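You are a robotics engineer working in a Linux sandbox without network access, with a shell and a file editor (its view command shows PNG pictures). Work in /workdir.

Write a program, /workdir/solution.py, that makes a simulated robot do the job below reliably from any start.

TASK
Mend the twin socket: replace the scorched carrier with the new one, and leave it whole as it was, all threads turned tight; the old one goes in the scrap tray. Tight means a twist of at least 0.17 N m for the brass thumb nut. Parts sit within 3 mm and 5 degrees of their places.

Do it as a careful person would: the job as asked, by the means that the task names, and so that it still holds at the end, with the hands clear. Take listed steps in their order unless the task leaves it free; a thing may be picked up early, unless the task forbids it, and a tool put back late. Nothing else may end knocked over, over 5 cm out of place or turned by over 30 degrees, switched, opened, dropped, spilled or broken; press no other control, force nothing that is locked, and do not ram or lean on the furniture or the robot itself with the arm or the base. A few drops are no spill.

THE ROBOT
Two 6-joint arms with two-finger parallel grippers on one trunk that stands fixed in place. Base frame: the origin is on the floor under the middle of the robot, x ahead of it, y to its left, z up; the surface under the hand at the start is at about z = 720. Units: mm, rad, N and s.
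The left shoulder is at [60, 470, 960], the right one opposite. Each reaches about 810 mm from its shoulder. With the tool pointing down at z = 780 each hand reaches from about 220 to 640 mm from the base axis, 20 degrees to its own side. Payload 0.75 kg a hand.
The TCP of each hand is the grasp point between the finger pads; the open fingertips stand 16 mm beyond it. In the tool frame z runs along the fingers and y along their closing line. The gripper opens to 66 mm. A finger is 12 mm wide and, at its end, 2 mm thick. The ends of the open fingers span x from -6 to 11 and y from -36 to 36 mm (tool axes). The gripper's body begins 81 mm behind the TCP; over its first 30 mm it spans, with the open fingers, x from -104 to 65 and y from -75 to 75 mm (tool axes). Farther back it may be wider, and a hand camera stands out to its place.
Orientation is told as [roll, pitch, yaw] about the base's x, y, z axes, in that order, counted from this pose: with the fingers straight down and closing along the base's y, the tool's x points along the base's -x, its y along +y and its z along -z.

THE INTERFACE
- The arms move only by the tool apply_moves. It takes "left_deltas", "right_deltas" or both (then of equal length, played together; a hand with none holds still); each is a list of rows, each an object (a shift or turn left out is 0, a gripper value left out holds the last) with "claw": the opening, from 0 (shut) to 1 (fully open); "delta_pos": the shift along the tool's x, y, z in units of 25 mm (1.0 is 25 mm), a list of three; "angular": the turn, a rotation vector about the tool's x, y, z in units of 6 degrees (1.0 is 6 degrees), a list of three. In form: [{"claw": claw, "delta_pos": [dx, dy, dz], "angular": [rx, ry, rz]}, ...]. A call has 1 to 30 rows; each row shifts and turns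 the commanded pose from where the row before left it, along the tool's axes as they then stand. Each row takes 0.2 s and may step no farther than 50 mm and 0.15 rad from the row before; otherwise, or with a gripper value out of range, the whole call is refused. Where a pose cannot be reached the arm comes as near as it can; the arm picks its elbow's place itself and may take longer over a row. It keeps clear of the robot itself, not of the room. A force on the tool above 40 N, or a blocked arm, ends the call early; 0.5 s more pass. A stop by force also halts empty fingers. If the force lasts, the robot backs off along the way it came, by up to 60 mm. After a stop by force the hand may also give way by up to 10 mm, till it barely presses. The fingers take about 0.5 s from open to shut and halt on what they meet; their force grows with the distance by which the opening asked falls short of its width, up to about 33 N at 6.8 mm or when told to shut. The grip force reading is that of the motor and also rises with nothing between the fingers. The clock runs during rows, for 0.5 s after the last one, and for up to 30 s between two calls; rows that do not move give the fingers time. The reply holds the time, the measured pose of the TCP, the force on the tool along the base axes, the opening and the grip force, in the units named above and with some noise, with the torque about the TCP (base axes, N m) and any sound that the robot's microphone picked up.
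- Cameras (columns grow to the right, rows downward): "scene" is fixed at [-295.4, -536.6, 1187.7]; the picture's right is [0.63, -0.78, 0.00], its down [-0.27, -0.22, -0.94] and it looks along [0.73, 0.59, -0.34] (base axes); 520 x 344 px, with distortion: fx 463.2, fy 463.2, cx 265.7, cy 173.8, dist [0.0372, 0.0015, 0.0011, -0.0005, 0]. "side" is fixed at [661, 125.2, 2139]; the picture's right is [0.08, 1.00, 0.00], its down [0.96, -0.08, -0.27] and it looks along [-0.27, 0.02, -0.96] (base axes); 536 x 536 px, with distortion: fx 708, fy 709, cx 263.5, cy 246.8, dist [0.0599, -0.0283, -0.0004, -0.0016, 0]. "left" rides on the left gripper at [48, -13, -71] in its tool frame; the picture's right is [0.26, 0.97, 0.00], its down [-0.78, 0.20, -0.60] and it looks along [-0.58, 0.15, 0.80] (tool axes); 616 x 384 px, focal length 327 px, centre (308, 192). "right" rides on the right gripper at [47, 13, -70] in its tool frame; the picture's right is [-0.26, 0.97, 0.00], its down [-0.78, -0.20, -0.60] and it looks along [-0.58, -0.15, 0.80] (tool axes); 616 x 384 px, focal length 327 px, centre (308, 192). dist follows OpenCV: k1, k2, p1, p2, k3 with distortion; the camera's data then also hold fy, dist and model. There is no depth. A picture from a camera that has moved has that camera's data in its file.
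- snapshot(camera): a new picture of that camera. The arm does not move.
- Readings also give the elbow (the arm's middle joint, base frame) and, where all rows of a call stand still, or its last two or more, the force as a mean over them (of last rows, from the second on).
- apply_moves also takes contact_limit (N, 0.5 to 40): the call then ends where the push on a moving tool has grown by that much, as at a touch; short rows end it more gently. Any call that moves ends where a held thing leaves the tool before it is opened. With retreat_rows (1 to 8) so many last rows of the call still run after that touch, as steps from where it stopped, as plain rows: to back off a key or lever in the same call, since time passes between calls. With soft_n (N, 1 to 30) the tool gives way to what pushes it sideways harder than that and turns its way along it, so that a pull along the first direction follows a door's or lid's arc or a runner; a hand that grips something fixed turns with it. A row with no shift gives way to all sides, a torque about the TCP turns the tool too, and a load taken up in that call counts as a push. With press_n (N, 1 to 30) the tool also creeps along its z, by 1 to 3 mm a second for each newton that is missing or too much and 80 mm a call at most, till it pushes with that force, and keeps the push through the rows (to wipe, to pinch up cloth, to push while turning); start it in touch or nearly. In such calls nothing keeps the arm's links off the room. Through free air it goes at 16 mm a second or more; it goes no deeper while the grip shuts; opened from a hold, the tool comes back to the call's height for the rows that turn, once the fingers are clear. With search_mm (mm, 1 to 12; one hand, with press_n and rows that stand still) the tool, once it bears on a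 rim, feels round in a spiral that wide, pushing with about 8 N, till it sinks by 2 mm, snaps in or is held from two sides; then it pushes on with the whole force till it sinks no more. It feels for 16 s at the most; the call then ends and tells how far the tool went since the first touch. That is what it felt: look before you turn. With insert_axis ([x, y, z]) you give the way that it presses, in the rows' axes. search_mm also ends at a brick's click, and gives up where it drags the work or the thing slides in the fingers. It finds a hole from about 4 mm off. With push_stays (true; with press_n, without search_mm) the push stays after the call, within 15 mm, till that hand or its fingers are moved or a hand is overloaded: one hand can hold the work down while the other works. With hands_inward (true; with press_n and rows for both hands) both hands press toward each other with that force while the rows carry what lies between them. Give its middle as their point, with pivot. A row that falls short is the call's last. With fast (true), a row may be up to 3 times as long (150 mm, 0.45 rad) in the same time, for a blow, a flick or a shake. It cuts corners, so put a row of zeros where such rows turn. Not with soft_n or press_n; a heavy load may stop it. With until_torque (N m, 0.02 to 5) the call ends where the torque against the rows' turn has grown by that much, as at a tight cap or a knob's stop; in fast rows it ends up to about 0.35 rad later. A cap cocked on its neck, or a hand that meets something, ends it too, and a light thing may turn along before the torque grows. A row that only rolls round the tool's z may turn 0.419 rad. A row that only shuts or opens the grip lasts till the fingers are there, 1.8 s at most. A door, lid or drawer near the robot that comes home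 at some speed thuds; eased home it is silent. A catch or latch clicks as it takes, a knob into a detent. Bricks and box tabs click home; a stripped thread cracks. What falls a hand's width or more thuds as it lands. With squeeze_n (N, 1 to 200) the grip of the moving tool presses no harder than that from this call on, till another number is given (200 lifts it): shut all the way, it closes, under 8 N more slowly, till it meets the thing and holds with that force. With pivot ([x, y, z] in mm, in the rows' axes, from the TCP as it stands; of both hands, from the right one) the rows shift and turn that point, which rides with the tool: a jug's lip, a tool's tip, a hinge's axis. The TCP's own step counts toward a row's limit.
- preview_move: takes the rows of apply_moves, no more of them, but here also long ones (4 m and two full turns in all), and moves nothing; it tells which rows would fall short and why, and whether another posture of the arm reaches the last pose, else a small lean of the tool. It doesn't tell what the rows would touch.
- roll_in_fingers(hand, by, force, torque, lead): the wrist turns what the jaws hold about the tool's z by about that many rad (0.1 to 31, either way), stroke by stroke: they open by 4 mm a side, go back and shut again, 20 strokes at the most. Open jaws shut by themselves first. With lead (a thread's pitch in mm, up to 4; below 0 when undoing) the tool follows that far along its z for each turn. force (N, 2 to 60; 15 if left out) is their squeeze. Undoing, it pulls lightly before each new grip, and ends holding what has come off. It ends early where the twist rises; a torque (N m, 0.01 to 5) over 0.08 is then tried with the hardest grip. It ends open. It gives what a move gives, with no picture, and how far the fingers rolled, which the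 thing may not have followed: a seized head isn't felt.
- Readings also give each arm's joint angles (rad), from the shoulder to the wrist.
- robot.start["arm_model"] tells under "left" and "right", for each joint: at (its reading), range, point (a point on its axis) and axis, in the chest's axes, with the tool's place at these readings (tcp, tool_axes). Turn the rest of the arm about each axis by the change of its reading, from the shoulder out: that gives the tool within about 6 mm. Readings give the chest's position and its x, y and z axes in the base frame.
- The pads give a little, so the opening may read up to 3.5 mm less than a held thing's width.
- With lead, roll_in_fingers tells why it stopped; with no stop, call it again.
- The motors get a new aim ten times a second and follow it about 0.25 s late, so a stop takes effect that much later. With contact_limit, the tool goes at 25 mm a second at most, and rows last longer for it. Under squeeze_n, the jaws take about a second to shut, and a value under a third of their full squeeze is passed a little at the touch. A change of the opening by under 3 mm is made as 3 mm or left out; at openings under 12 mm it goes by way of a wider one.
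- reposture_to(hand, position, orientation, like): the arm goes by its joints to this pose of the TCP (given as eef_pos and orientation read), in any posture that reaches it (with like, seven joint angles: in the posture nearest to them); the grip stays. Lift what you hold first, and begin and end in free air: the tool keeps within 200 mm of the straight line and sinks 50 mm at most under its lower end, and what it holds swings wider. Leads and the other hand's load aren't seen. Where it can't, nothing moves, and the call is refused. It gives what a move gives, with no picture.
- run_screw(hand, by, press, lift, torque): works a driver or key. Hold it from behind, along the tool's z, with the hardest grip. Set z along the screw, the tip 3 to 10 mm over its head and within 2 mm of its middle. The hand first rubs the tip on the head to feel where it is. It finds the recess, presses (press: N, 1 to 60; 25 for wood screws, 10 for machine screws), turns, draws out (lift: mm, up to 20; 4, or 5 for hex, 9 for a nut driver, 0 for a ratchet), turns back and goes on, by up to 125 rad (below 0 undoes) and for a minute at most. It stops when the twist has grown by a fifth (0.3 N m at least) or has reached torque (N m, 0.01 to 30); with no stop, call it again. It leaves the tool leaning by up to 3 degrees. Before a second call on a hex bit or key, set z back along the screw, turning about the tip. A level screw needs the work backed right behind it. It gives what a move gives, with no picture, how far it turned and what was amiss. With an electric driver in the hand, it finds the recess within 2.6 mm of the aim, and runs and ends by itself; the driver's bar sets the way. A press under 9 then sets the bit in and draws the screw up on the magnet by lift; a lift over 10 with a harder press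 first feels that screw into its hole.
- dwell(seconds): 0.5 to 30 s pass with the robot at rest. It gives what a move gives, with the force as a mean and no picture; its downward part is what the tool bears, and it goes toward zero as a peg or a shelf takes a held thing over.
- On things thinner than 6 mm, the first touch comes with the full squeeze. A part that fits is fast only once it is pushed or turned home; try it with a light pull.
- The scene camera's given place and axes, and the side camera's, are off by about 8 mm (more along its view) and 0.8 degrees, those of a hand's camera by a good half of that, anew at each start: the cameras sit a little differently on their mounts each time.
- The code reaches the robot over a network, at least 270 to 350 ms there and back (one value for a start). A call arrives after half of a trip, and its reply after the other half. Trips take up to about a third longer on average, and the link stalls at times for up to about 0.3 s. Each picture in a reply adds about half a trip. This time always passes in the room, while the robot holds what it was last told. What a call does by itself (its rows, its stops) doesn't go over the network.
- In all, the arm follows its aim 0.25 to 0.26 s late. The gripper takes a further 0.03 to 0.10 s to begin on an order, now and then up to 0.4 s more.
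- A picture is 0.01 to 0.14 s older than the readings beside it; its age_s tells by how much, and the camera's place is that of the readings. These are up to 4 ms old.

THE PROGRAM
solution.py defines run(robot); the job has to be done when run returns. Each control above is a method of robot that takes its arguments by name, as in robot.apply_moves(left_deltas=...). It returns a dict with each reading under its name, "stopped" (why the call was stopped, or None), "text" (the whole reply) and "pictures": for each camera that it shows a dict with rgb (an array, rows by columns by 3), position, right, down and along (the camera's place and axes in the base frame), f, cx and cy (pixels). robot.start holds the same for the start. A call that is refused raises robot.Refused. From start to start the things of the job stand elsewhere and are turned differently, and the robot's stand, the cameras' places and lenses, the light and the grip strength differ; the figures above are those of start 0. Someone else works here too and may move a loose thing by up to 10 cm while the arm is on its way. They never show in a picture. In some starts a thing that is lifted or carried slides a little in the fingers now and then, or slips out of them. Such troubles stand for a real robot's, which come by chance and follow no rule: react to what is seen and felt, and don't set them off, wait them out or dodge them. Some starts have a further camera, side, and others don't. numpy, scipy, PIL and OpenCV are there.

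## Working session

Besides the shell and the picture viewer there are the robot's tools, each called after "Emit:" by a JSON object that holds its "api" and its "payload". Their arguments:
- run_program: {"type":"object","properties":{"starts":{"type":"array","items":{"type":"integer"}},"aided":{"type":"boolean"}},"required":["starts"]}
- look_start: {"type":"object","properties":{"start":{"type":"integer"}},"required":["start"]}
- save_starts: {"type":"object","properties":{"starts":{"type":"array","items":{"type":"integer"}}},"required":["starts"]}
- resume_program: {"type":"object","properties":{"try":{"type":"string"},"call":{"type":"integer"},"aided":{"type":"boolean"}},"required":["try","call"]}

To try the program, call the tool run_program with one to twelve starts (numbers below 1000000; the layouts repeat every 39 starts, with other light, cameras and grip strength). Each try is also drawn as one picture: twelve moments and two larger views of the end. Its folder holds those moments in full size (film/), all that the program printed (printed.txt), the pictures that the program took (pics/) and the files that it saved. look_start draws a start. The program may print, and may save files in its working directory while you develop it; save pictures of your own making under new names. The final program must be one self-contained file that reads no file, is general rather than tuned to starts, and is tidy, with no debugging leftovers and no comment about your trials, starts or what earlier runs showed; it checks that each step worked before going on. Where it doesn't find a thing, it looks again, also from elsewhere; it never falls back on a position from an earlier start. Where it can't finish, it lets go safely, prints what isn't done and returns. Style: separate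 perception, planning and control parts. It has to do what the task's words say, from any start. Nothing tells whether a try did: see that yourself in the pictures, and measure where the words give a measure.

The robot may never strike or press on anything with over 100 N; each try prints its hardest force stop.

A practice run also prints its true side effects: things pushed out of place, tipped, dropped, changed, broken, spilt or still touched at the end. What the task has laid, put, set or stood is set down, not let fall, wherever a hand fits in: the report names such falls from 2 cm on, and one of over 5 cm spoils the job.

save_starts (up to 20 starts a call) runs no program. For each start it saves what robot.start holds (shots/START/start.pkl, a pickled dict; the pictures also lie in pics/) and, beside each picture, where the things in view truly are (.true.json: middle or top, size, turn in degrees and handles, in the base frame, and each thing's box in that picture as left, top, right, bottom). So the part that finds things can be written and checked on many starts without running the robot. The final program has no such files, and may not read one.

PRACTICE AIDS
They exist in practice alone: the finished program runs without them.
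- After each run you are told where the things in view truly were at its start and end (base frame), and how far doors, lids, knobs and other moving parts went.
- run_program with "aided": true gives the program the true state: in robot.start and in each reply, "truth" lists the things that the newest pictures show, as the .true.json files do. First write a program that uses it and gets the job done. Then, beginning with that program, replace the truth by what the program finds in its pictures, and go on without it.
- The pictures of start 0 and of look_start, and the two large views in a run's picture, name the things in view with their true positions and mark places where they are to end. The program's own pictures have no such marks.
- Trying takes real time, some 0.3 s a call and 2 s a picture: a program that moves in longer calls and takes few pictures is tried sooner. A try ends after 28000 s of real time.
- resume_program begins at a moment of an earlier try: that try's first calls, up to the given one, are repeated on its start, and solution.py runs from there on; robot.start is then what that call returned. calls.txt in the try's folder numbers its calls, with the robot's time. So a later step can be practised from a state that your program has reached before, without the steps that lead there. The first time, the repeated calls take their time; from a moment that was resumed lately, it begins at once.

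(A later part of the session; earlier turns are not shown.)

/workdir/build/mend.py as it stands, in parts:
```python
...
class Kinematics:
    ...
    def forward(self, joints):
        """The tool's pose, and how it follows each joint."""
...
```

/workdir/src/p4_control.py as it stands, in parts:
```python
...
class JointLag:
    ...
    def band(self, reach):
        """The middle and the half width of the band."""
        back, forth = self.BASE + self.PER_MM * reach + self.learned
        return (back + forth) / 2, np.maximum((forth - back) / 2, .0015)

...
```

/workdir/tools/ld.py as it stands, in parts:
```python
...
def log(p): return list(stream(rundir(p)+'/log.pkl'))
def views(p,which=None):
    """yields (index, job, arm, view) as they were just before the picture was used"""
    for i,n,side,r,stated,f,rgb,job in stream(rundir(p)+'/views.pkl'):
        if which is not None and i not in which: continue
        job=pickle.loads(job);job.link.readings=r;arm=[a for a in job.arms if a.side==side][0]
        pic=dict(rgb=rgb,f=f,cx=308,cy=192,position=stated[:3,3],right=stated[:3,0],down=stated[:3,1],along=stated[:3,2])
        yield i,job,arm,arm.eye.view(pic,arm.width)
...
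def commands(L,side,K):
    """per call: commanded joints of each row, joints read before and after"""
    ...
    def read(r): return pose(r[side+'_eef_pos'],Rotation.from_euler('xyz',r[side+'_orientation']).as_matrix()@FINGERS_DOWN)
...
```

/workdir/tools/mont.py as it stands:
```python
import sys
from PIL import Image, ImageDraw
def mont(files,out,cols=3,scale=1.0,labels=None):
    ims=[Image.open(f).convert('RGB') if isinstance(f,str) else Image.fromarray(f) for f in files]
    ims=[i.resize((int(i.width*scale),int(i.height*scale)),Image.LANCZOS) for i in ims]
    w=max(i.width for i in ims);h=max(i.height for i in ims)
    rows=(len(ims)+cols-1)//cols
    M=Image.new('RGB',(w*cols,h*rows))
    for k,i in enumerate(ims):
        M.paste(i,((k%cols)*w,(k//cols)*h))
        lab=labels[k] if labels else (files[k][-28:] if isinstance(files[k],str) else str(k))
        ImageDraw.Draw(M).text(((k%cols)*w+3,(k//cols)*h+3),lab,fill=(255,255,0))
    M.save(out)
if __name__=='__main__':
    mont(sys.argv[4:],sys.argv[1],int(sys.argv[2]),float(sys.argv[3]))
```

View /tmp/m.png

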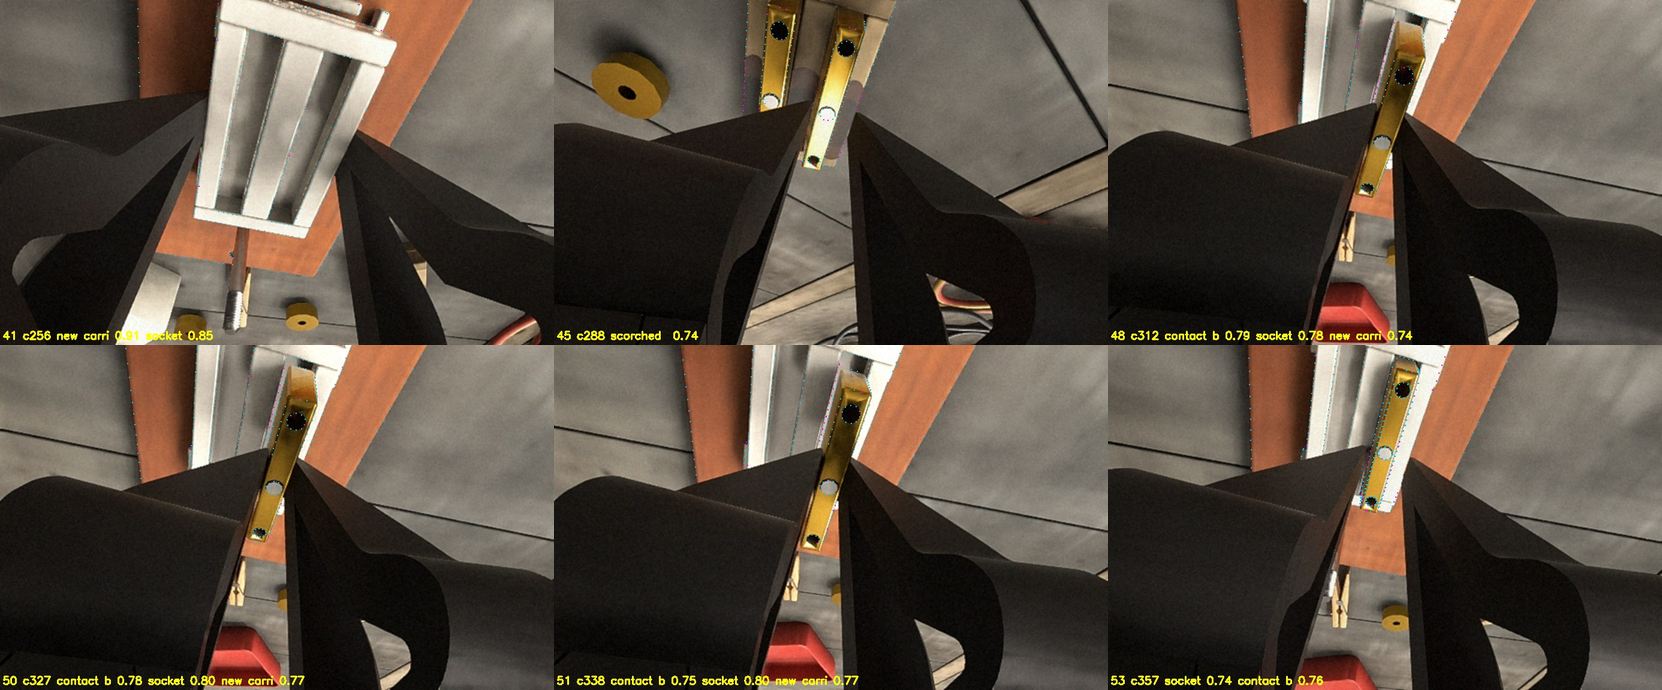

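```bash
cd /workdir && python3 - <<'E'
exec(open('/workdir/tools/ld.py').read())
for i,job,arm,v in views('016_start12',[41,48,50,60]): print(i,np.array(arm.lag.band(440))*1e3)
K=arm.kinematics
for n,rows,q0,q1,r,k in commands(log('016_start12'),'left',K):
    if q0 is None or not(303<=n<=322 or 328<=n<=336 or 553<=n<=567): continue
    f=rows[-2]
    print(n,len(rows),'push',((f-q0)*1e3).round().astype(int)[:5],'dq',((q1-q0)*1e3)[:5],'lag',((f-q1)*1e3).round().astype(int)[:5],'dp',K.forward(q1)[0][:3,3]-K.forward(q0)[0][:3,3])
print(K.forward(q1)[1][:3]/1e3*10)
E
```

```text
41 [[ -0.7 -19.1  -6.2   0.9  -6.8  -3.7]
 [  3.2  18.    5.1   1.5   1.5   1.5]]
48 [[ -0.6 -19.6  -5.2  -1.7  -4.5  -0.3]
 [  3.1  18.3   6.7   1.5   3.7   2.8]]
50 [[ -0.5 -19.9  -6.2  -0.4  -5.   -0.3]
 [  3.1  18.1   5.7   1.9   3.6   1.5]]
60 [[  0.7 -18.  -11.1  -1.8  -1.4   3. ]
 [  4.1  19.9   7.9   2.8   3.7   5.6]]
303 2 push [-11  30 -21  28 -12] dq [ -8.4  31.8 -12.1  20.1  -2.4] lag [-3 -2 -9  8 -9] dp [  1.3   0.4 -10.1]
304 4 push [-2 -7 -9  9  0] dq [-2.5  1.4 -1.4  9.5  1.8] lag [ 0 -9 -8  0 -1] dp [ 0.2 -0.4 -0. ]
305 4 push [ 0 -9 -8  6  2] dq [-0.4 -0.5  0.2  7.6  1.2] lag [ 0 -8 -8 -2  1] dp [-0.4 -0.8  0.4]
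306 4 push [ 0 -8 -8 -3  3] dq [-0.1  0.1 -0.2 -0.  -0.1] lag [ 1 -8 -8 -3  3] dp [ 0.1  0.  -0. ]
307 4 push [ 1 -8 -8 -3  5] dq [-0.2  0.9 -1.8 -0.4  8.6] lag [ 1 -9 -6 -3 -4] dp [-1.1  0.3  0. ]
308 4 push [ 1 -9 -6 -4 -6] dq [-0.   0.3 -1.  -0.2  0.7] lag [  1 -10  -5  -3  -7] dp [ 0.2 -0.1  0.1]
309 4 push [  1 -10  -5  -4  -7] dq [-0.1  0.2 -0.4 -0.1  0.2] lag [  1 -10  -5  -4  -7] dp [ 0.1  0.  -0. ]
310 4 push [  1 -10  -5  -4  -7] dq [-0.1  0.4 -0.4  0.  -0. ] lag [  1 -10  -4  -4  -7] dp [ 0.1  0.  -0.1]
311 4 push [  1 -10  -4  -4   0] dq [-0.2  0.1  0.2  0.1 -0.3] lag [  1 -10  -4  -4   0] dp [ 0.   0.1 -0.1]
313 4 push [  1 -10  -4  -3  -2] dq [-0.1 -0.8  1.4 -6.6  1.4] lag [  1 -10  -6   4  -4] dp [-0.4  1.2 -0.2]
314 4 push [  1 -10  -6   6 -12] dq [-0.6  0.5 -1.4  2.4  1. ] lag [  2 -10  -4   4 -13] dp [ 0.3 -0.3  0.2]
315 4 push [  1 -10  -4   5 -12] dq [ 0.6  0.3 -0.6 -0.8 -1.7] lag [  1 -10  -4   6 -10] dp [ 0.4 -0.3 -0. ]
316 4 push [  1 -10  -4   6  -8] dq [-0.3 -0.4  1.2  3.6 -4.3] lag [  1 -10  -5   2  -3] dp [ 0.4 -0.4  0. ]
317 4 push [  1 -10  -5   4   1] dq [-0.  -0.2  0.2  1.2  6.8] lag [  1 -10  -5   3  -6] dp [-1.4  0.2  0.1]
318 4 push [  1 -10  -5   2 -14] dq [ 0.8  0.6 -1.9 -1.7  0.8] lag [  0 -10  -3   3 -15] dp [ 0.3 -0.3  0.1]
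319 4 push [  0 -41  12   7 -30] dq [ -0.6  -5.5  15.6   9.5 -27.1] lag [  1 -35  -4  -3  -3] dp [ 0.3  0.1 -0.9]
320 4 push [  1 -37  -8  -2  -4] dq [ 0.1 -1.4 -0.  -3.4  0. ] lag [  1 -35  -8   2  -4] dp [0.3 0.3 0.5]
321 5 push [  7  10 -15 -11 -14] dq [  5.1   7.6  -2.  -12.8 -11.2] lag [  2   3 -13   2  -3] dp [ 1.  -0.5 -3.1]
322 5 push [  1  12 -10   8 -13] dq [ 0.5  2.1 -1.1  3.8 -4. ] lag [ 0 10 -9  5 -9] dp [ 0.6 -0.9 -0.5]
328 4 push [ -1 -12  -5   4  -3] dq [-1.2  0.7 -1.4 -0.2  0.9] lag [  0 -13  -3   4  -4] dp [0.5 0.3 0. ]
329 4 push [  0 -41  10  13 -22] dq [ -0.3  -2.3  11.7  11.1 -15.2] lag [  0 -39  -1   2  -7] dp [-1.2 -0.1 -1.3]
330 4 push [  0 -40  -5   4  -5] dq [-1.3 -1.1  0.1  4.2 -3.1] lag [  1 -39  -5   0  -2] dp [ 0.9 -0.3  0.6]
331 4 push [  8 -41  -5 -18  -3] dq [  2.4  -4.7  -0.5 -15.9   2.7] lag [  6 -36  -5  -2  -5] dp [0.3 0.9 1.6]
332 4 push [ 2  1 -5 10 -5] dq [-0.3  0.9  1.7 11.5 -1.7] lag [ 3  0 -6 -1 -4] dp [-0.7 -1.1 -0.4]
333 5 push [  8   9  -6 -11 -18] dq [  3.7   7.9   0.7  -7.  -11.4] lag [ 4  1 -7 -4 -6] dp [ 0.1 -0.2 -3.7]
334 5 push [  2  10  -7   3 -16] dq [-0.5  5.7  0.5  3.2 -7. ] lag [ 3  4 -8  0 -9] dp [ 0.3  0.  -2.4]
335 5 push [  3  14  -8   3 -18] dq [-0.2  7.8 -0.8 -0.  -5.1] lag [  3   6  -7   3 -13] dp [ 0.1  0.3 -3.1]
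336 6 push [  3  15  -6   7 -23] dq [-0.1  1.  -0.7  4.8 -3.6] lag [  3  14  -5   2 -19] dp [ 0.7 -0.8 -0.1]
553 5 push [ 17  30  -8 -24 -23] dq [ 11.6  36.7   0.3 -17.7 -27. ] lag [ 6 -7 -8 -7  4] dp [ -1.2  -1.7 -17. ]
554 4 push [  5 -45  -8  -9   8] dq [-0.3 -3.1  3.3  0.5 -4.1] lag [  5 -42 -11  -9  12] dp [0.1 0.  0.6]
555 4 push [  5 -44 -10  -7   9] dq [ 0.6 -0.2 -0.9 -1.7  4.8] lag [  4 -44 -10  -5   4] dp [-0.5  0.4  0.3]
556 4 push [  4 -45 -10  -5   3] dq [ 0.2 -3.9 -0.5  0.6 -2.2] lag [  4 -41  -9  -6   5] dp [ 0.8 -0.9  1.9]
557 4 push [  4 -30  -9 -10   8] dq [-0.9 -0.6  0.8 -2.   6.4] lag [  5 -29 -10  -8   2] dp [-0.7  1.5  0.1]
558 4 push [  5 -29 -10  -1  -2] dq [ 0.9 -0.3 -1.   3.7 -0.3] lag [  4 -29  -9  -5  -2] dp [-0.3 -1.1  0.4]
559 4 push [  4 -29  -9 -12  -1] dq [-0.5 -1.   0.5  0.2 -1.5] lag [  5 -28  -9 -12   1] dp [0.3 0.  0.3]
560 4 push [  5 -28  -9 -12   2] dq [-0.3  0.1 -0.9 -0.   0.9] lag [  5 -28  -8 -12   1] dp [ 0.2 -0.   0.2]
561 4 push [  5 -28  -8 -12   1] dq [-0.1 -0.1  0.  -2.9 -3.5] lag [  5 -28  -8  -9   5] dp [ 0.9 -0.   0. ]
563 4 push [ 5 -1 -8 -7  6] dq [-1.5  1.8  0.7  1.8  0.9] lag [ 6 -3 -9 -9  5] dp [-0.3  0.7 -1. ]
564 4 push [ 5 -2 -9 -2  4] dq [-0.8  3.7 -0.   2.6  3.7] lag [ 6 -6 -9 -5  0] dp [-1.   0.7 -1.6]
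565 4 push [  5 -44  -9  -3  -1] dq [ 0.7 -4.1 -1.   1.  -1.2] lag [  4 -40  -8  -4   0] dp [ 0.6 -1.1  2.1]
566 5 push [  5   2   0 -13 -12] dq [-0.2  6.1  1.3 -5.6 -8.9] lag [ 5 -4 -1 -8 -3] dp [ 1.   0.6 -3.2]
567 5 push [  6   3   1  -1 -13] dq [-0.6  0.6  0.9  3.  -6.1] lag [ 7  3  1 -4 -6] dp [ 0.5 -0.7 -0.5]
[[-0.4  0.4 -2.5 -0.3 -2.   0. ]
 [-2.2 -0.1  0.4 -1.9  0.3  0. ]
 [-0.  -2.3 -2.9  0.1  0.1 -0. ]]
```

```bash
cd /workdir; ls; ls src tools dev runs; wc -l src/*; cat src/p4_control.py
```

```text
build
dev
pics
runs
shots
solution.py
src
start0
summ.txt
tools
dev:
__pycache__
arm0.py
ctl.py
hooks.py
kin.py
models.py
vis.py

runs:
003_start0
004_start0
005_start0
006_start7
007_start7
008_start7
009_start7
010_start7
011_start7
012_start7
013_start7
014_start0
014_start14
014_start18
014_start19
014_start2
014_start25
014_start4
014_start9
015_start7
016_start12
016_start7

src:
p0_geometry.py
p1_tracker.py
p2_scene.py
p3_planning.py
p4_control.py
p5_job.py

tools:
build.sh
cal2.py
calib.py
layouts.pkl
ld.py
mk.sh
mont.py
ortho.py
reach.py
show.py
summ.py
t.py
v.py
  102 src/p0_geometry.py
  284 src/p1_tracker.py
  348 src/p2_scene.py
  219 src/p3_planning.py
  203 src/p4_control.py
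  431 src/p5_job.py
 1587 total
# ======================================================================================
# Control
# ======================================================================================

FULL_OPENING = 66.
HARDEST_GRIP = 200.


class Link:
    """The robot and its latest readings."""

    def __init__(self, robot):
        self.robot, self.readings = robot, robot.start

    def call(self, control, **arguments):
        try:
            reply = getattr(self.robot, control)(**arguments)
        except self.robot.Refused as refusal:
            raise Trouble(f'a call was refused: {refusal}')
        if 'time_s' in reply:
            self.readings = reply
        return reply


class JointLag:
    """How far each joint's command must lead it to move it back (first row) or forth (second row).

    Friction holds a joint still between the two. The shoulder's lag grows with the arm's reach.
    """
    BASE = np.array([[-2, 0, -15, -2.5, -3, -2], [2, 12, 2, 2.5, 3, 2]]) * 1e-3
    PER_MM = np.array([[0, -92, 0, 0, 0, 0], [0, -35, 0, 0, 0, 0]]) * 1e-6

    def __init__(self):
        self.learned = np.zeros((2, 6))

    def band(self, reach):
        """The middle and the half width of the band."""
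        back, forth = self.BASE + self.PER_MM * reach + self.learned
        return (back + forth) / 2, np.maximum((forth - back) / 2, .0015)

    def learn(self, reach, ways, moved, lag):
        middle, half = self.band(reach)
        surplus = lag - middle - ways * half
        telling = (moved * ways > .003) | (surplus * ways > 0)
        self.learned += np.array([ways < 0, ways > 0]) * telling * .35 * np.clip(surplus, -.012, .012)


class Arm:
    """Moves one arm. Goals are true poses; the eye turns them into the poses that the robot reads."""

    def __init__(self, link, side):
        self.link, self.side = link, side
        self.kinematics, self.lag = Kinematics(link.readings, side), JointLag()
        self.eye = Eye(link.readings['pictures'][side], self.read, self.width)
        self.command, self.command_known = self.read, False
        self.held = None

    def reading(self, name):
        return self.link.readings[f'{self.side}_{name}']

    @property
    def read(self):
        return pose(self.reading('eef_pos'), Rotation.from_euler('xyz', self.reading('orientation')).as_matrix() @ FINGERS_DOWN)

    @property
    def T(self):
        return self.eye.true(self.read)

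    @property
    def width(self):
        return self.reading('gripper_width')

    @property
    def twist(self):
        """The torque against a clockwise turn of the hand."""
        return self.reading('moment')[2]

    @property
    def joints(self):
        return self.kinematics.solve(self.read, np.array(self.reading('joint angles'))[Kinematics.JOINTS])

    @property
    def at_ease(self):
        """The command that holds the hand where it is, without pushing."""
        joints = self.joints
        return self.kinematics.forward(joints + self.lag.band(self.kinematics.reach(joints))[0])[0]

    def look(self):
        return self.eye.view(self.link.call('snapshot', camera=self.side)['pictures'][self.side], self.width)

    def grip(self, opening, squeeze=HARDEST_GRIP):
        self.link.call('apply_moves', **{f'{self.side}_deltas': [{'claw': opening / FULL_OPENING}]}, squeeze_n=squeeze)

    def renew_command(self):
        """Commands the pose that the hand is in, so that later steps start from a known command."""
        self.command = self.at_ease
        orientation = Rotation.from_matrix(self.command[:3, :3] @ FINGERS_DOWN).as_euler('xyz')
        self.link.call('reposture_to', hand=self.side, position=self.command[:3, 3].tolist(),
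                       orientation=orientation.tolist(), like=self.reading('joint angles'))
        self.command_known = True

    def send(self, commands, **options):
        """Plays commanded poses; returns why the robot stopped early, if it did."""
        rows = []
        for command in commands:
            step = offset(self.command, command)
            most = .41 if norm(step[:5]) < 1e-6 else .145
            count = int(np.ceil(max(norm(step[:3]) / 45, norm(step[3:]) / most, 1e-9)))
            for left in range(count, 0, -1):
                part = np.round(offset(self.command, command) / left, 9)
                rows.append({'delta_pos': (part[:3] / 25).tolist(), 'angular': (part[3:] / np.radians(6)).tolist()})
                self.command = nudged(self.command, part)
        for first in range(0, len(rows), 30):
            known, self.command_known = self.command_known, False
            stopped = self.link.call('apply_moves', **{f'{self.side}_deltas': rows[first:first + 30]}, **options)['stopped']
            if stopped:
                self.command = self.read
                return stopped
            self.command_known = known
        return None

    def follow(self, postures, free=True, ease=0., least=.0015):
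        """Goes through joint postures, leading each joint by its lag; free is whether the hand touches nothing."""
        before = self.joints
        middle, half = self.lag.band(self.kinematics.reach(before))
        lead = np.clip((self.kinematics.solve(self.command, before) - before - middle) / half, -.6, .6)
        ways, last, commands = np.zeros(6), before.copy(), []
        for joints in postures:
            moves = np.abs(joints - last) > least
            ways[moves], last[moves] = np.sign(joints - last)[moves], joints[moves]
            middle, half = self.lag.band(self.kinematics.reach(joints))
            commands.append(joints + middle + half * np.where(ways != 0, ways, lead))
        final = commands[-1]
        commands += [final, final, final - ease * ways * half] if ease else [final]
        stopped = self.send([self.kinematics.forward(joints)[0] for joints in commands])
        if stopped:
            raise Trouble(stopped)
        if free:
            after = self.joints
            self.lag.learn(self.kinematics.reach(after), ways, after - before, final - after)

    def line(self, goal, step=25., free=True):
        postures = [self.joints]
        for T in self.kinematics.path(self.read, self.eye.as_read(goal), step):
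            postures.append(self.kinematics.solve(T, postures[-1]))
        self.follow(postures[1:], free)

    def settle(self, goal, across=.5, upward=1.5, angle=.012, tries=8):
        """Works off what is left of the way to the goal, moving as few joints as will do."""
        weights = 1 / np.array([across, across, upward, angle, angle, angle])
        for _ in range(tries):
            miss, joints = gap(self.read, self.eye.as_read(goal)) * weights, self.joints
            if max(norm(miss[:2]), np.abs(miss[2:]).max()) < 1:
                return
            J, options = self.kinematics.forward(joints)[1] * weights[:, None], []
            for use in list(itertools.product((0, 1), repeat=6))[1:]:
                step = np.linalg.lstsq(J * use, miss, rcond=1e-9)[0] * use
                options.append((np.sum((J @ step - miss) ** 2) + .5 * np.sum((J * use * .0016) ** 2), step))
            step = min(options, key=lambda option: option[0])[1]
            self.follow([joints + step * min(.9, .03 / np.abs(step).max())], ease=.6, least=1e-6)

    def goto(self, goal, **tolerances):
        if norm(gap(self.T, goal) * [1, 1, 1, 100, 100, 100]) > 3:
            self.line(goal, 12.)
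        self.settle(goal, **tolerances)

    def rise(self, by, step=8., free=True):
        goal = shifted(self.T, UP * by)
        self.line(goal, step, free)
        if goal[2, 3] - self.T[2, 3] > 4:
            self.line(goal, step)

    def travel(self, goal, height):
        """Goes to the goal, crossing over at that height or more."""
        if height > self.T[2, 3] + 3:
            self.rise(height - self.T[2, 3], 20.)
        if not self.command_known:
            self.renew_command()
        self.line(at_height(goal, max(goal[2, 3], height)), 30.)
        if height > goal[2, 3] + 3:
            self.line(goal, 15.)

    def lower(self, goal, beyond, step=4.):
        """Goes down to a little beyond the goal unless something holds the hand up; returns its height over the goal."""
        aim = left = self.T[2, 3] - goal[2, 3]
        while aim > -beyond:
            aim = max(aim - step, -beyond)
            self.line(shifted(goal, UP * aim), 3., free=False)
            before, left = left, self.T[2, 3] - goal[2, 3]
            if left - aim > 2.5 and before - left < step / 2:
                break
        return left

    def relax(self):
        """Takes back what the command presses with."""
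        self.send([self.at_ease])

    def roll(self, to, step=.4, **options):
        """Turns the last joint alone; returns why the robot stopped early, if it did."""
        angle = to - self.kinematics.posture(self.command)[2]
        count = max(1, int(np.ceil(abs(angle) / step)))
        return self.send([rolled(self.command, angle * (index + 1) / count) for index in range(count)], **options)
```

```bash
cd /workdir; cat src/p5_job.py
```

```text
# ======================================================================================
# The job
# ======================================================================================

STROKE = 1.5 * np.pi
THREAD_LENGTH, PITCH = 6., 1.
LIGHT_GRIP, FINAL_TWIST = 5., .3
NUDGES = [(0, 0), (0, 0), (0, 1), (0, -1), (1.2, 0), (-1.2, 0)]


def between_jaws(local):
    """A part's pose in the tool frame once the jaws have centred it."""
    up, across = unit(local[:3, 2] * [1, 0, 1]), Y * (1 if local[1, 1] >= 0 else -1)
    return pose(local[:3, 3] * [1, 0, 1], np.c_[np.cross(across, up), across, up])


class Handler:
    """Finds, takes and places parts."""

    def __init__(self, robot):
        self.link = Link(robot)
        self.arms = [Arm(self.link, side) for side in ('left', 'right')]
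        self.scene = Scene([arm.eye for arm in self.arms])
        self.planner = Planner(self.scene, self.arms)
        self.working = None

    # ---- moving about

    def withdraw(self, arm):
        rest = pose((280, .9 * arm.kinematics.shoulder[1], 1000), FINGERS_DOWN)
        arm.travel(rest, self.planner.travel_height(arm, rest))

    def go(self, arm, goal):
        if self.working not in (None, arm):
            self.withdraw(self.working)
        self.working = arm
        arm.travel(goal, self.planner.travel_height(arm, goal))

    # ---- looking

    def survey(self):
        """Finds the socket, the tray and the new carrier, and maps the table around them."""
        scene, views = self.scene, []
        for arm in sorted(self.arms, key=lambda arm: abs(arm.T[1, 3])):
            self.withdraw(arm)
        for middle, yaw in ((20, 0), (-60, .5), (100, -.5)):
            for arm in self.arms:
                for x in (160, 260, 360, 450):
                    self.go(arm, level((x, middle + .53 * arm.kinematics.shoulder[1], 1060), yaw) @ pose(rotation=FINGERS_DOWN))
                    views.append(arm.look())
            missing = [part for part in (scene.block, scene.tray, scene.new) if part.local is None and not scene.search(views, part)]
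            if not missing:
                break
        else:
            raise DeadEnd(f'the {missing[0].name} was not found')
        for arm in self.arms[::-1]:
            self.go(arm, self.planner.viewpoint(arm, scene.block.T[:3, 3], 950))
            views.append(arm.look())
            scene.track(views[-1], scene.block) or scene.search(views[-1:], scene.block)
        self.planner.map_table(views)

    def find(self, arm, part):
        """Looks round the place where a part was last, ever wider, till it shows."""
        views, place = [], part.T[:3, 3]
        for height, shifts in ((930, [(0, 0)]), (980, [(-80, 0), (30, 80), (30, -80)]), (1050, [(-120, 130), (-120, -130), (60, 0)])):
            for shift in shifts:
                self.go(arm, self.planner.viewpoint(arm, place + np.r_[shift, 0], height))
                views.append(arm.look())
                if arm.held is not None:
                    corners = arm.held.corners(arm.held.local)
                    views[-1].mask(apply(arm.eye.mount, np.r_[corners, corners + arm.held.local[:3, 2] * arm.held.height]))
            if self.scene.search(views, part):
                return
        raise DeadEnd(f'the {part.name} was not found again')

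    def observe(self, arm, part):
        """Takes a picture and corrects the poses of the hand's load, the part and what the part rides on."""
        view, root, before = arm.look(), part.root, part.root.T
        if arm.held is not None:
            self.check_load(arm, view)
        if not self.scene.track(view, root):
            self.find(arm, root)
            raise Trouble(f'the {root.name} was not where it had been')
        if norm(gap(before, root.T) * [1, 1, 1, 0, 0, 100]) > 30:
            raise Trouble(f'the {root.name} has moved')
        return view

    def check_load(self, arm, view):
        """Measures how the held part sits in the fingers."""
        part = arm.held
        if arm.width < part.size[1] - 4:
            arm.held = None
            self.scene.lay(part, level(np.r_[part.T[:2, 3], TABLE], yaw_of(part.T)), spread(30, 1, 1, 30))
            raise Trouble(f'the {part.name} has slipped out')
        part.local = between_jaws(part.local)
        if not self.scene.measure(view, part, spread((2, .6), 2, (1, 3), 1)):
            self.scene.measure(view, part, spread((6, .6), 5, (1, 12), 1))

    # ---- taking

    def reach_for(self, arm, part, grasp):
        """Brings the open fingers round a part."""
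        above = UP * (part.size[2] - part.tip_height + 5)
        self.go(arm, shifted(part.T @ grasp, above + UP * 30))
        arm.grip(part.opening)
        self.observe(arm, part)
        arm.goto(shifted(part.T @ grasp, above), across=1.5)
        self.observe(arm, part)
        arm.goto(shifted(part.T @ grasp, above), across=.7)
        if arm.lower(part.T @ grasp, beyond=0, step=8.) > 4:
            arm.rise(15)
            raise Trouble(f'the fingers did not get round the {part.name}')
        arm.settle(part.T @ grasp, across=.7, upward=.8)

    def shut_on(self, arm, part, squeeze):
        arm.grip(0, squeeze)
        if abs(arm.width - part.size[1] + 1) > 3.5:
            arm.grip(part.opening)
            raise Trouble(f'the fingers did not shut on the {part.name}')

    def lift(self, arm, part):
        """Grips the part that the fingers are round, and draws it straight out of its seat."""
        self.shut_on(arm, part, part.squeeze)
        height = 12 if part.parent is None else part.depth + 8
        if part.parent is not None:
            self.scene.loosen(part.root, spread(1.5, 0, 0, 1))
        part.local, part.parent, arm.held = between_jaws(inverse(arm.T) @ part.T), arm, part
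        arm.rise(height, step=3., free=False)
        self.check_load(arm, arm.look())

    def take(self, part, arm, grasp):
        self.reach_for(arm, part, grasp)
        self.lift(arm, part)

    def holder(self, part):
        return next((arm for arm in self.arms if arm.held is part), None)

    # ---- placing

    def let_go(self, arm):
        part = arm.held
        arm.relax()
        arm.grip(part.opening)
        arm.held = None
        arm.rise(part.size[2] - part.tip_height + 15, step=5.)

    def set_down(self, arm, place):
        """Lowers the held part onto a level surface; tells whether that was as low as expected."""
        part = arm.held
        goal = place @ inverse(part.local)
        arm.goto(shifted(goal, UP * 8), across=2.5, upward=2.5, angle=.02)
        return arm.lower(goal, beyond=12) < 5

    def park(self, part, taker=None, worth=OUT_OF_REACH):
        """Puts a part on a free place of the table."""
        arm = self.holder(part)
        if arm is None:
            cost, arm, grasp = self.planner.grasp(part)
            if cost >= OUT_OF_REACH:
                raise DeadEnd(f'the {part.name} is out of reach')
            self.take(part, arm, grasp)
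        place = self.planner.parking(arm, part, taker, worth)
        self.go(arm, shifted(place @ inverse(part.local), UP * 20))
        self.check_load(arm, arm.look())
        if not self.set_down(arm, place):
            self.planner.avoid(part, place)
            raise Trouble(f'something is in the way of the {part.name}')
        self.scene.lay(part, level(np.r_[part.T[:2, 3], TABLE], yaw_of(part.T)), spread(2, .2, .3, 2))
        self.let_go(arm)
        self.observe(arm, part)

    def fetch(self, part, onto, seats):
        """Gets a part into a hand that can bring it to one of the seats, by way of the table if need be."""
        goals = [onto.T @ seat for seat in seats]
        for _ in range(3):
            last_cost, taker, _ = self.planner.grasp(part, goals, onto, source=False)
            if last_cost >= OUT_OF_REACH:
                break
            arm = self.holder(part)
            if arm is None:
                cost, arm, grasp = self.planner.grasp(part, goals, onto)
                if cost < min(OUT_OF_REACH, last_cost + self.planner.grasp(part)[0] + 6):
                    self.take(part, arm, grasp)
                    return arm
            elif self.planner.strain(arm, np.array(goals) @ inverse(part.local), part).min() < OUT_OF_REACH:
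                return arm
            self.park(part, taker)
        raise DeadEnd(f'no hand can bring the {part.name} to the {onto.name}')

    def aim(self, arm, onto, seat):
        """Holds the load just over its seat, looking and correcting in turn; returns the tool's goal."""
        part = arm.held
        for look in range(4):
            view = self.observe(arm, onto)
            if onto.parent is not None:
                self.scene.measure(view, onto, spread(.6, .2, .2, 1))
            goal = onto.T @ seat @ inverse(part.local)
            above = shifted(goal, UP * (part.depth + 4))
            miss = gap(arm.T, above)
            arm.goto(above, across=.35, angle=.008)
            if norm(miss * [1, 1, .2, 30, 30, 30]) < 1.5:
                break
        return goal

    def aim_blind(self, arm, onto, seat):
        """As aim, for a load that hides its seat: looks from beside it."""
        part = arm.held
        aside = onto.T[:3, 1] * 85 * np.sign(onto.T[:3, 1] @ (arm.kinematics.shoulder - onto.T[:3, 3]))
        arm.goto(shifted(onto.T @ seat @ inverse(part.local), aside + UP * (part.depth + 8)), across=3, upward=3)
        self.observe(arm, onto)
        goal = onto.T @ seat @ inverse(part.local)
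        arm.goto(shifted(goal, UP * (part.depth + 6)), across=.35, angle=.006)
        return goal

    def insert(self, arm, onto, seats):
        """Sets the held part into its seat and lets go."""
        part = arm.held
        seat = self.planner.seat(arm, part, onto, seats)
        self.go(arm, shifted(onto.T @ seat @ inverse(part.local), UP * (part.depth + 15)))
        for nudge in NUDGES:
            aim = self.aim_blind if part is self.scene.cover else self.aim
            goal = aim(arm, onto, shifted(seat, np.r_[nudge, 0]))
            left = arm.lower(goal, beyond=5)
            self.scene.loosen(onto.root, spread(1, 0, 0, .5))
            if left < 3:
                part.parent, part.local = onto, seat
                self.let_go(arm)
                return seat
            arm.rise(part.depth + 5 - left, step=4., free=False)
        raise Trouble(f'the {part.name} did not go in')

    def fit(self, part, onto, seats):
        """Brings a part into its seat, and checks that it sits there."""
        arm = self.fetch(part, onto, seats)
        seat = self.insert(arm, onto, seats)
        if not self.scene.measure(self.observe(arm, onto), part, spread(1.5, 3, 4, 2)):
            raise Trouble(f'the {part.name} does not show in its seat')
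        miss = offset(seat, part.local)
        if norm(miss[:3]) > 2.5 or norm(miss[3:]) > .07:
            raise Trouble(f'the {part.name} is not right in its seat')
        part.local = level(part.local[:3, 3] * [1, 1, 0] + seat[2, 3] * UP, yaw_of(part.local))


class Job(Handler):
    """The steps of the repair."""

    def __init__(self, robot):
        super().__init__(robot)
        self.slid = np.zeros(3)

    def steps(self):
        scene = self.scene
        both_ways = [scene.old.seat, scene.old.seat @ level((0, 0, 0), np.pi)]
        return ([('find the parts', self.survey)]
                + [('take off a thumb nut', partial(self.unscrew, nut)) for nut in scene.nuts]
                + [('take off the cover', partial(self.park, scene.cover)),
                   ('take out the scorched carrier', partial(self.park, scene.old, self.arms[1], 2)),
                   ('seat the new carrier', partial(self.fit, scene.new, scene.block, both_ways))]
                + [('move a contact bar', partial(self.move_bar, bar)) for bar in scene.bars]
                + [('put the scorched carrier in the tray', self.scrap),
                   ('put the cover on', partial(self.fit, scene.cover, scene.block, [scene.cover.seat]))]
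                + [('screw a thumb nut on', partial(self.screw_on, nut)) for nut in scene.nuts]
                + [('slide the socket back', self.slide_back)])

    # ---- carriers and bars

    def move_bar(self, bar):
        """The bar gets the same place in the socket as it had."""
        new = self.scene.new
        self.fit(bar, new, [level((0, 0, 0), np.pi * (new.local[0, 0] < 0)) @ bar.seat])

    def scrap(self):
        old, tray = self.scene.old, self.scene.tray
        seats = [level(UP * TRAY_FLOOR, yaw) for yaw in np.radians(range(0, 360, 30))]
        arm = self.fetch(old, tray, seats)
        seat = self.planner.seat(arm, old, tray, seats)
        self.go(arm, shifted(tray.T @ seat @ inverse(old.local), UP * 75))
        self.observe(arm, tray)
        arm.line(shifted(tray.T @ seat @ inverse(old.local), UP * 40))
        if not self.set_down(arm, tray.T @ seat):
            raise Trouble('the scorched carrier did not get down into the tray')
        old.local, old.parent = inverse(tray.T) @ old.T, tray
        self.let_go(arm)

    # ---- the socket's place

    def slide_socket(self, shift):
        """Slides the whole socket over the table by its cover."""
        block, cover = self.scene.block, self.scene.cover
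        cost, arm, grasp = self.planner.grasp(cover, [shifted(cover.T, shift)], block)
        if cost >= OUT_OF_REACH:
            raise DeadEnd('the socket is out of reach')
        self.reach_for(arm, cover, grasp)
        self.shut_on(arm, cover, cover.squeeze)
        before = arm.T
        arm.line(shifted(before, shift), 4., free=False)
        shift = gap(before, arm.T)[:3] * [1, 1, 0]
        block.local, self.slid = shifted(block.T, shift), self.slid + shift
        self.scene.loosen(block, spread(3, 0, 0, 3))
        arm.relax()
        arm.grip(cover.opening)
        arm.rise(45)
        self.observe(arm, block)

    def slide_back(self):
        if norm(self.slid) > 15:
            self.slide_socket(-self.slid)

    # ---- thumb nuts

    def nut_arm(self, nut):
        """The arm that turns this nut; slides the socket nearer if neither reaches."""
        for _ in range(3):
            arm, distance = self.planner.nut_arm(nut)
            if distance < NUT_REACH:
                return arm
            self.slide_socket(self.planner.socket_shift())
        raise DeadEnd('a thumb nut is out of reach')

    def nut_height(self, arm, nut):
        """How far a nut on its stud stands above the cover."""
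        if not self.scene.measure(self.observe(arm, nut), nut, spread(.4, 3, .5, .1)):
            raise Trouble('a thumb nut does not show on its stud')
        height = nut.local[2, 3] - nut.seat[2, 3]
        nut.local = shifted(nut.seat, UP * height)
        return height

    def straddle(self, arm, nut, roll):
        """Brings the fingers round a nut on its stud, with the last joint at roll."""
        grasp = pose(UP * (nut.tip_height + FINGERTIP), FINGERS_DOWN)
        self.reach_for(arm, nut, rolled(grasp, roll - arm.kinematics.posture(arm.eye.as_read(nut.T @ grasp))[2]))

    def keep_level_with(self, arm, nut):
        arm.settle(at_height(arm.T, nut.T[2, 3] + nut.tip_height + FINGERTIP), across=1., upward=1.)

    def unscrew(self, nut):
        if self.holder(nut) is None and nut.parent is not None:
            arm = self.nut_arm(nut)
            self.straddle(arm, nut, -STROKE / 2)
            if self.nut_height(arm, nut) < .5:
                self.loosen(arm, nut)
            for _ in range(4):
                height = self.nut_height(arm, nut)
                free = height > THREAD_LENGTH - .6
                for _ in range(1 if free else int(np.ceil((THREAD_LENGTH - height) / (.75 * PITCH)))):
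                    arm.roll(-STROKE / 2)
                    self.keep_level_with(arm, nut)
                    self.shut_on(arm, nut, nut.squeeze)
                    arm.roll(STROKE / 2)
                    arm.grip(nut.opening)
                    nut.local = at_height(nut.local, min(nut.local[2, 3] + .75 * PITCH, nut.seat[2, 3] + THREAD_LENGTH))
                arm.roll(0)
                if free:
                    break
            else:
                raise Trouble('a thumb nut does not come up')
            self.keep_level_with(arm, nut)
            self.lift(arm, nut)
        self.park(nut)

    def loosen(self, arm, nut):
        """Breaks a tight nut loose, pressing down so that the socket does not turn along."""
        self.shut_on(arm, nut, HARDEST_GRIP)
        arm.rise(-8, free=False)
        arm.roll(-STROKE / 2 + .4, step=.08)
        arm.relax()
        arm.grip(nut.opening)
        self.scene.loosen(self.scene.block, spread(3, 0, 0, 5))

    def screw_on(self, nut):
        arm = self.nut_arm(nut)
        if nut.parent is not self.scene.block:
            self.fit(nut, self.scene.block, [nut.seat @ level(UP * THREAD_LENGTH, yaw) for yaw in nut.turns])
        self.straddle(arm, nut, STROKE / 2)
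        for _ in range(5):
            height = self.nut_height(arm, nut)
            if height < .6:
                break
            for _ in range(min(4, int(np.ceil(height / (.75 * PITCH))))):
                arm.roll(STROKE / 2)
                self.keep_level_with(arm, nut)
                self.shut_on(arm, nut, LIGHT_GRIP)
                arm.roll(-STROKE / 2)
                arm.grip(nut.opening)
                nut.local = at_height(nut.local, max(nut.local[2, 3] - .75 * PITCH, nut.seat[2, 3]))
            arm.roll(STROKE / 2)
        else:
            raise Trouble('a thumb nut does not go down')
        self.tighten(arm, nut)
        arm.rise(25)

    def tighten(self, arm, nut):
        self.shut_on(arm, nut, LIGHT_GRIP)
        arm.roll(-STROKE / 2)
        arm.grip(nut.opening)
        arm.roll(STROKE / 2)
        self.keep_level_with(arm, nut)
        self.shut_on(arm, nut, HARDEST_GRIP)
        arm.rise(-10, free=False)
        for step in range(1, 40):
            arm.roll(STROKE / 2 - .03 * step)
            if arm.twist > FINAL_TWIST:
                break
        arm.relax()
        arm.grip(nut.opening)

    # ---- running the steps

    def carry_out(self, step):
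        for _ in range(5):
            try:
                return step()
            except Trouble as trouble:
                print(f'trying again: {trouble}')
        raise DeadEnd('it did not work after several tries')

    def clear_hands(self):
        for arm in self.arms:
            self.withdraw(arm)


def run(robot):
    job = Job(robot)
    steps = job.steps()
    for index, (name, step) in enumerate(steps):
        try:
            job.carry_out(step)
        except DeadEnd as reason:
            print(f'Cannot {name}: {reason}. Not done: ' + '; '.join(name for name, _ in steps[index:]))
            break
    job.clear_hands()
```

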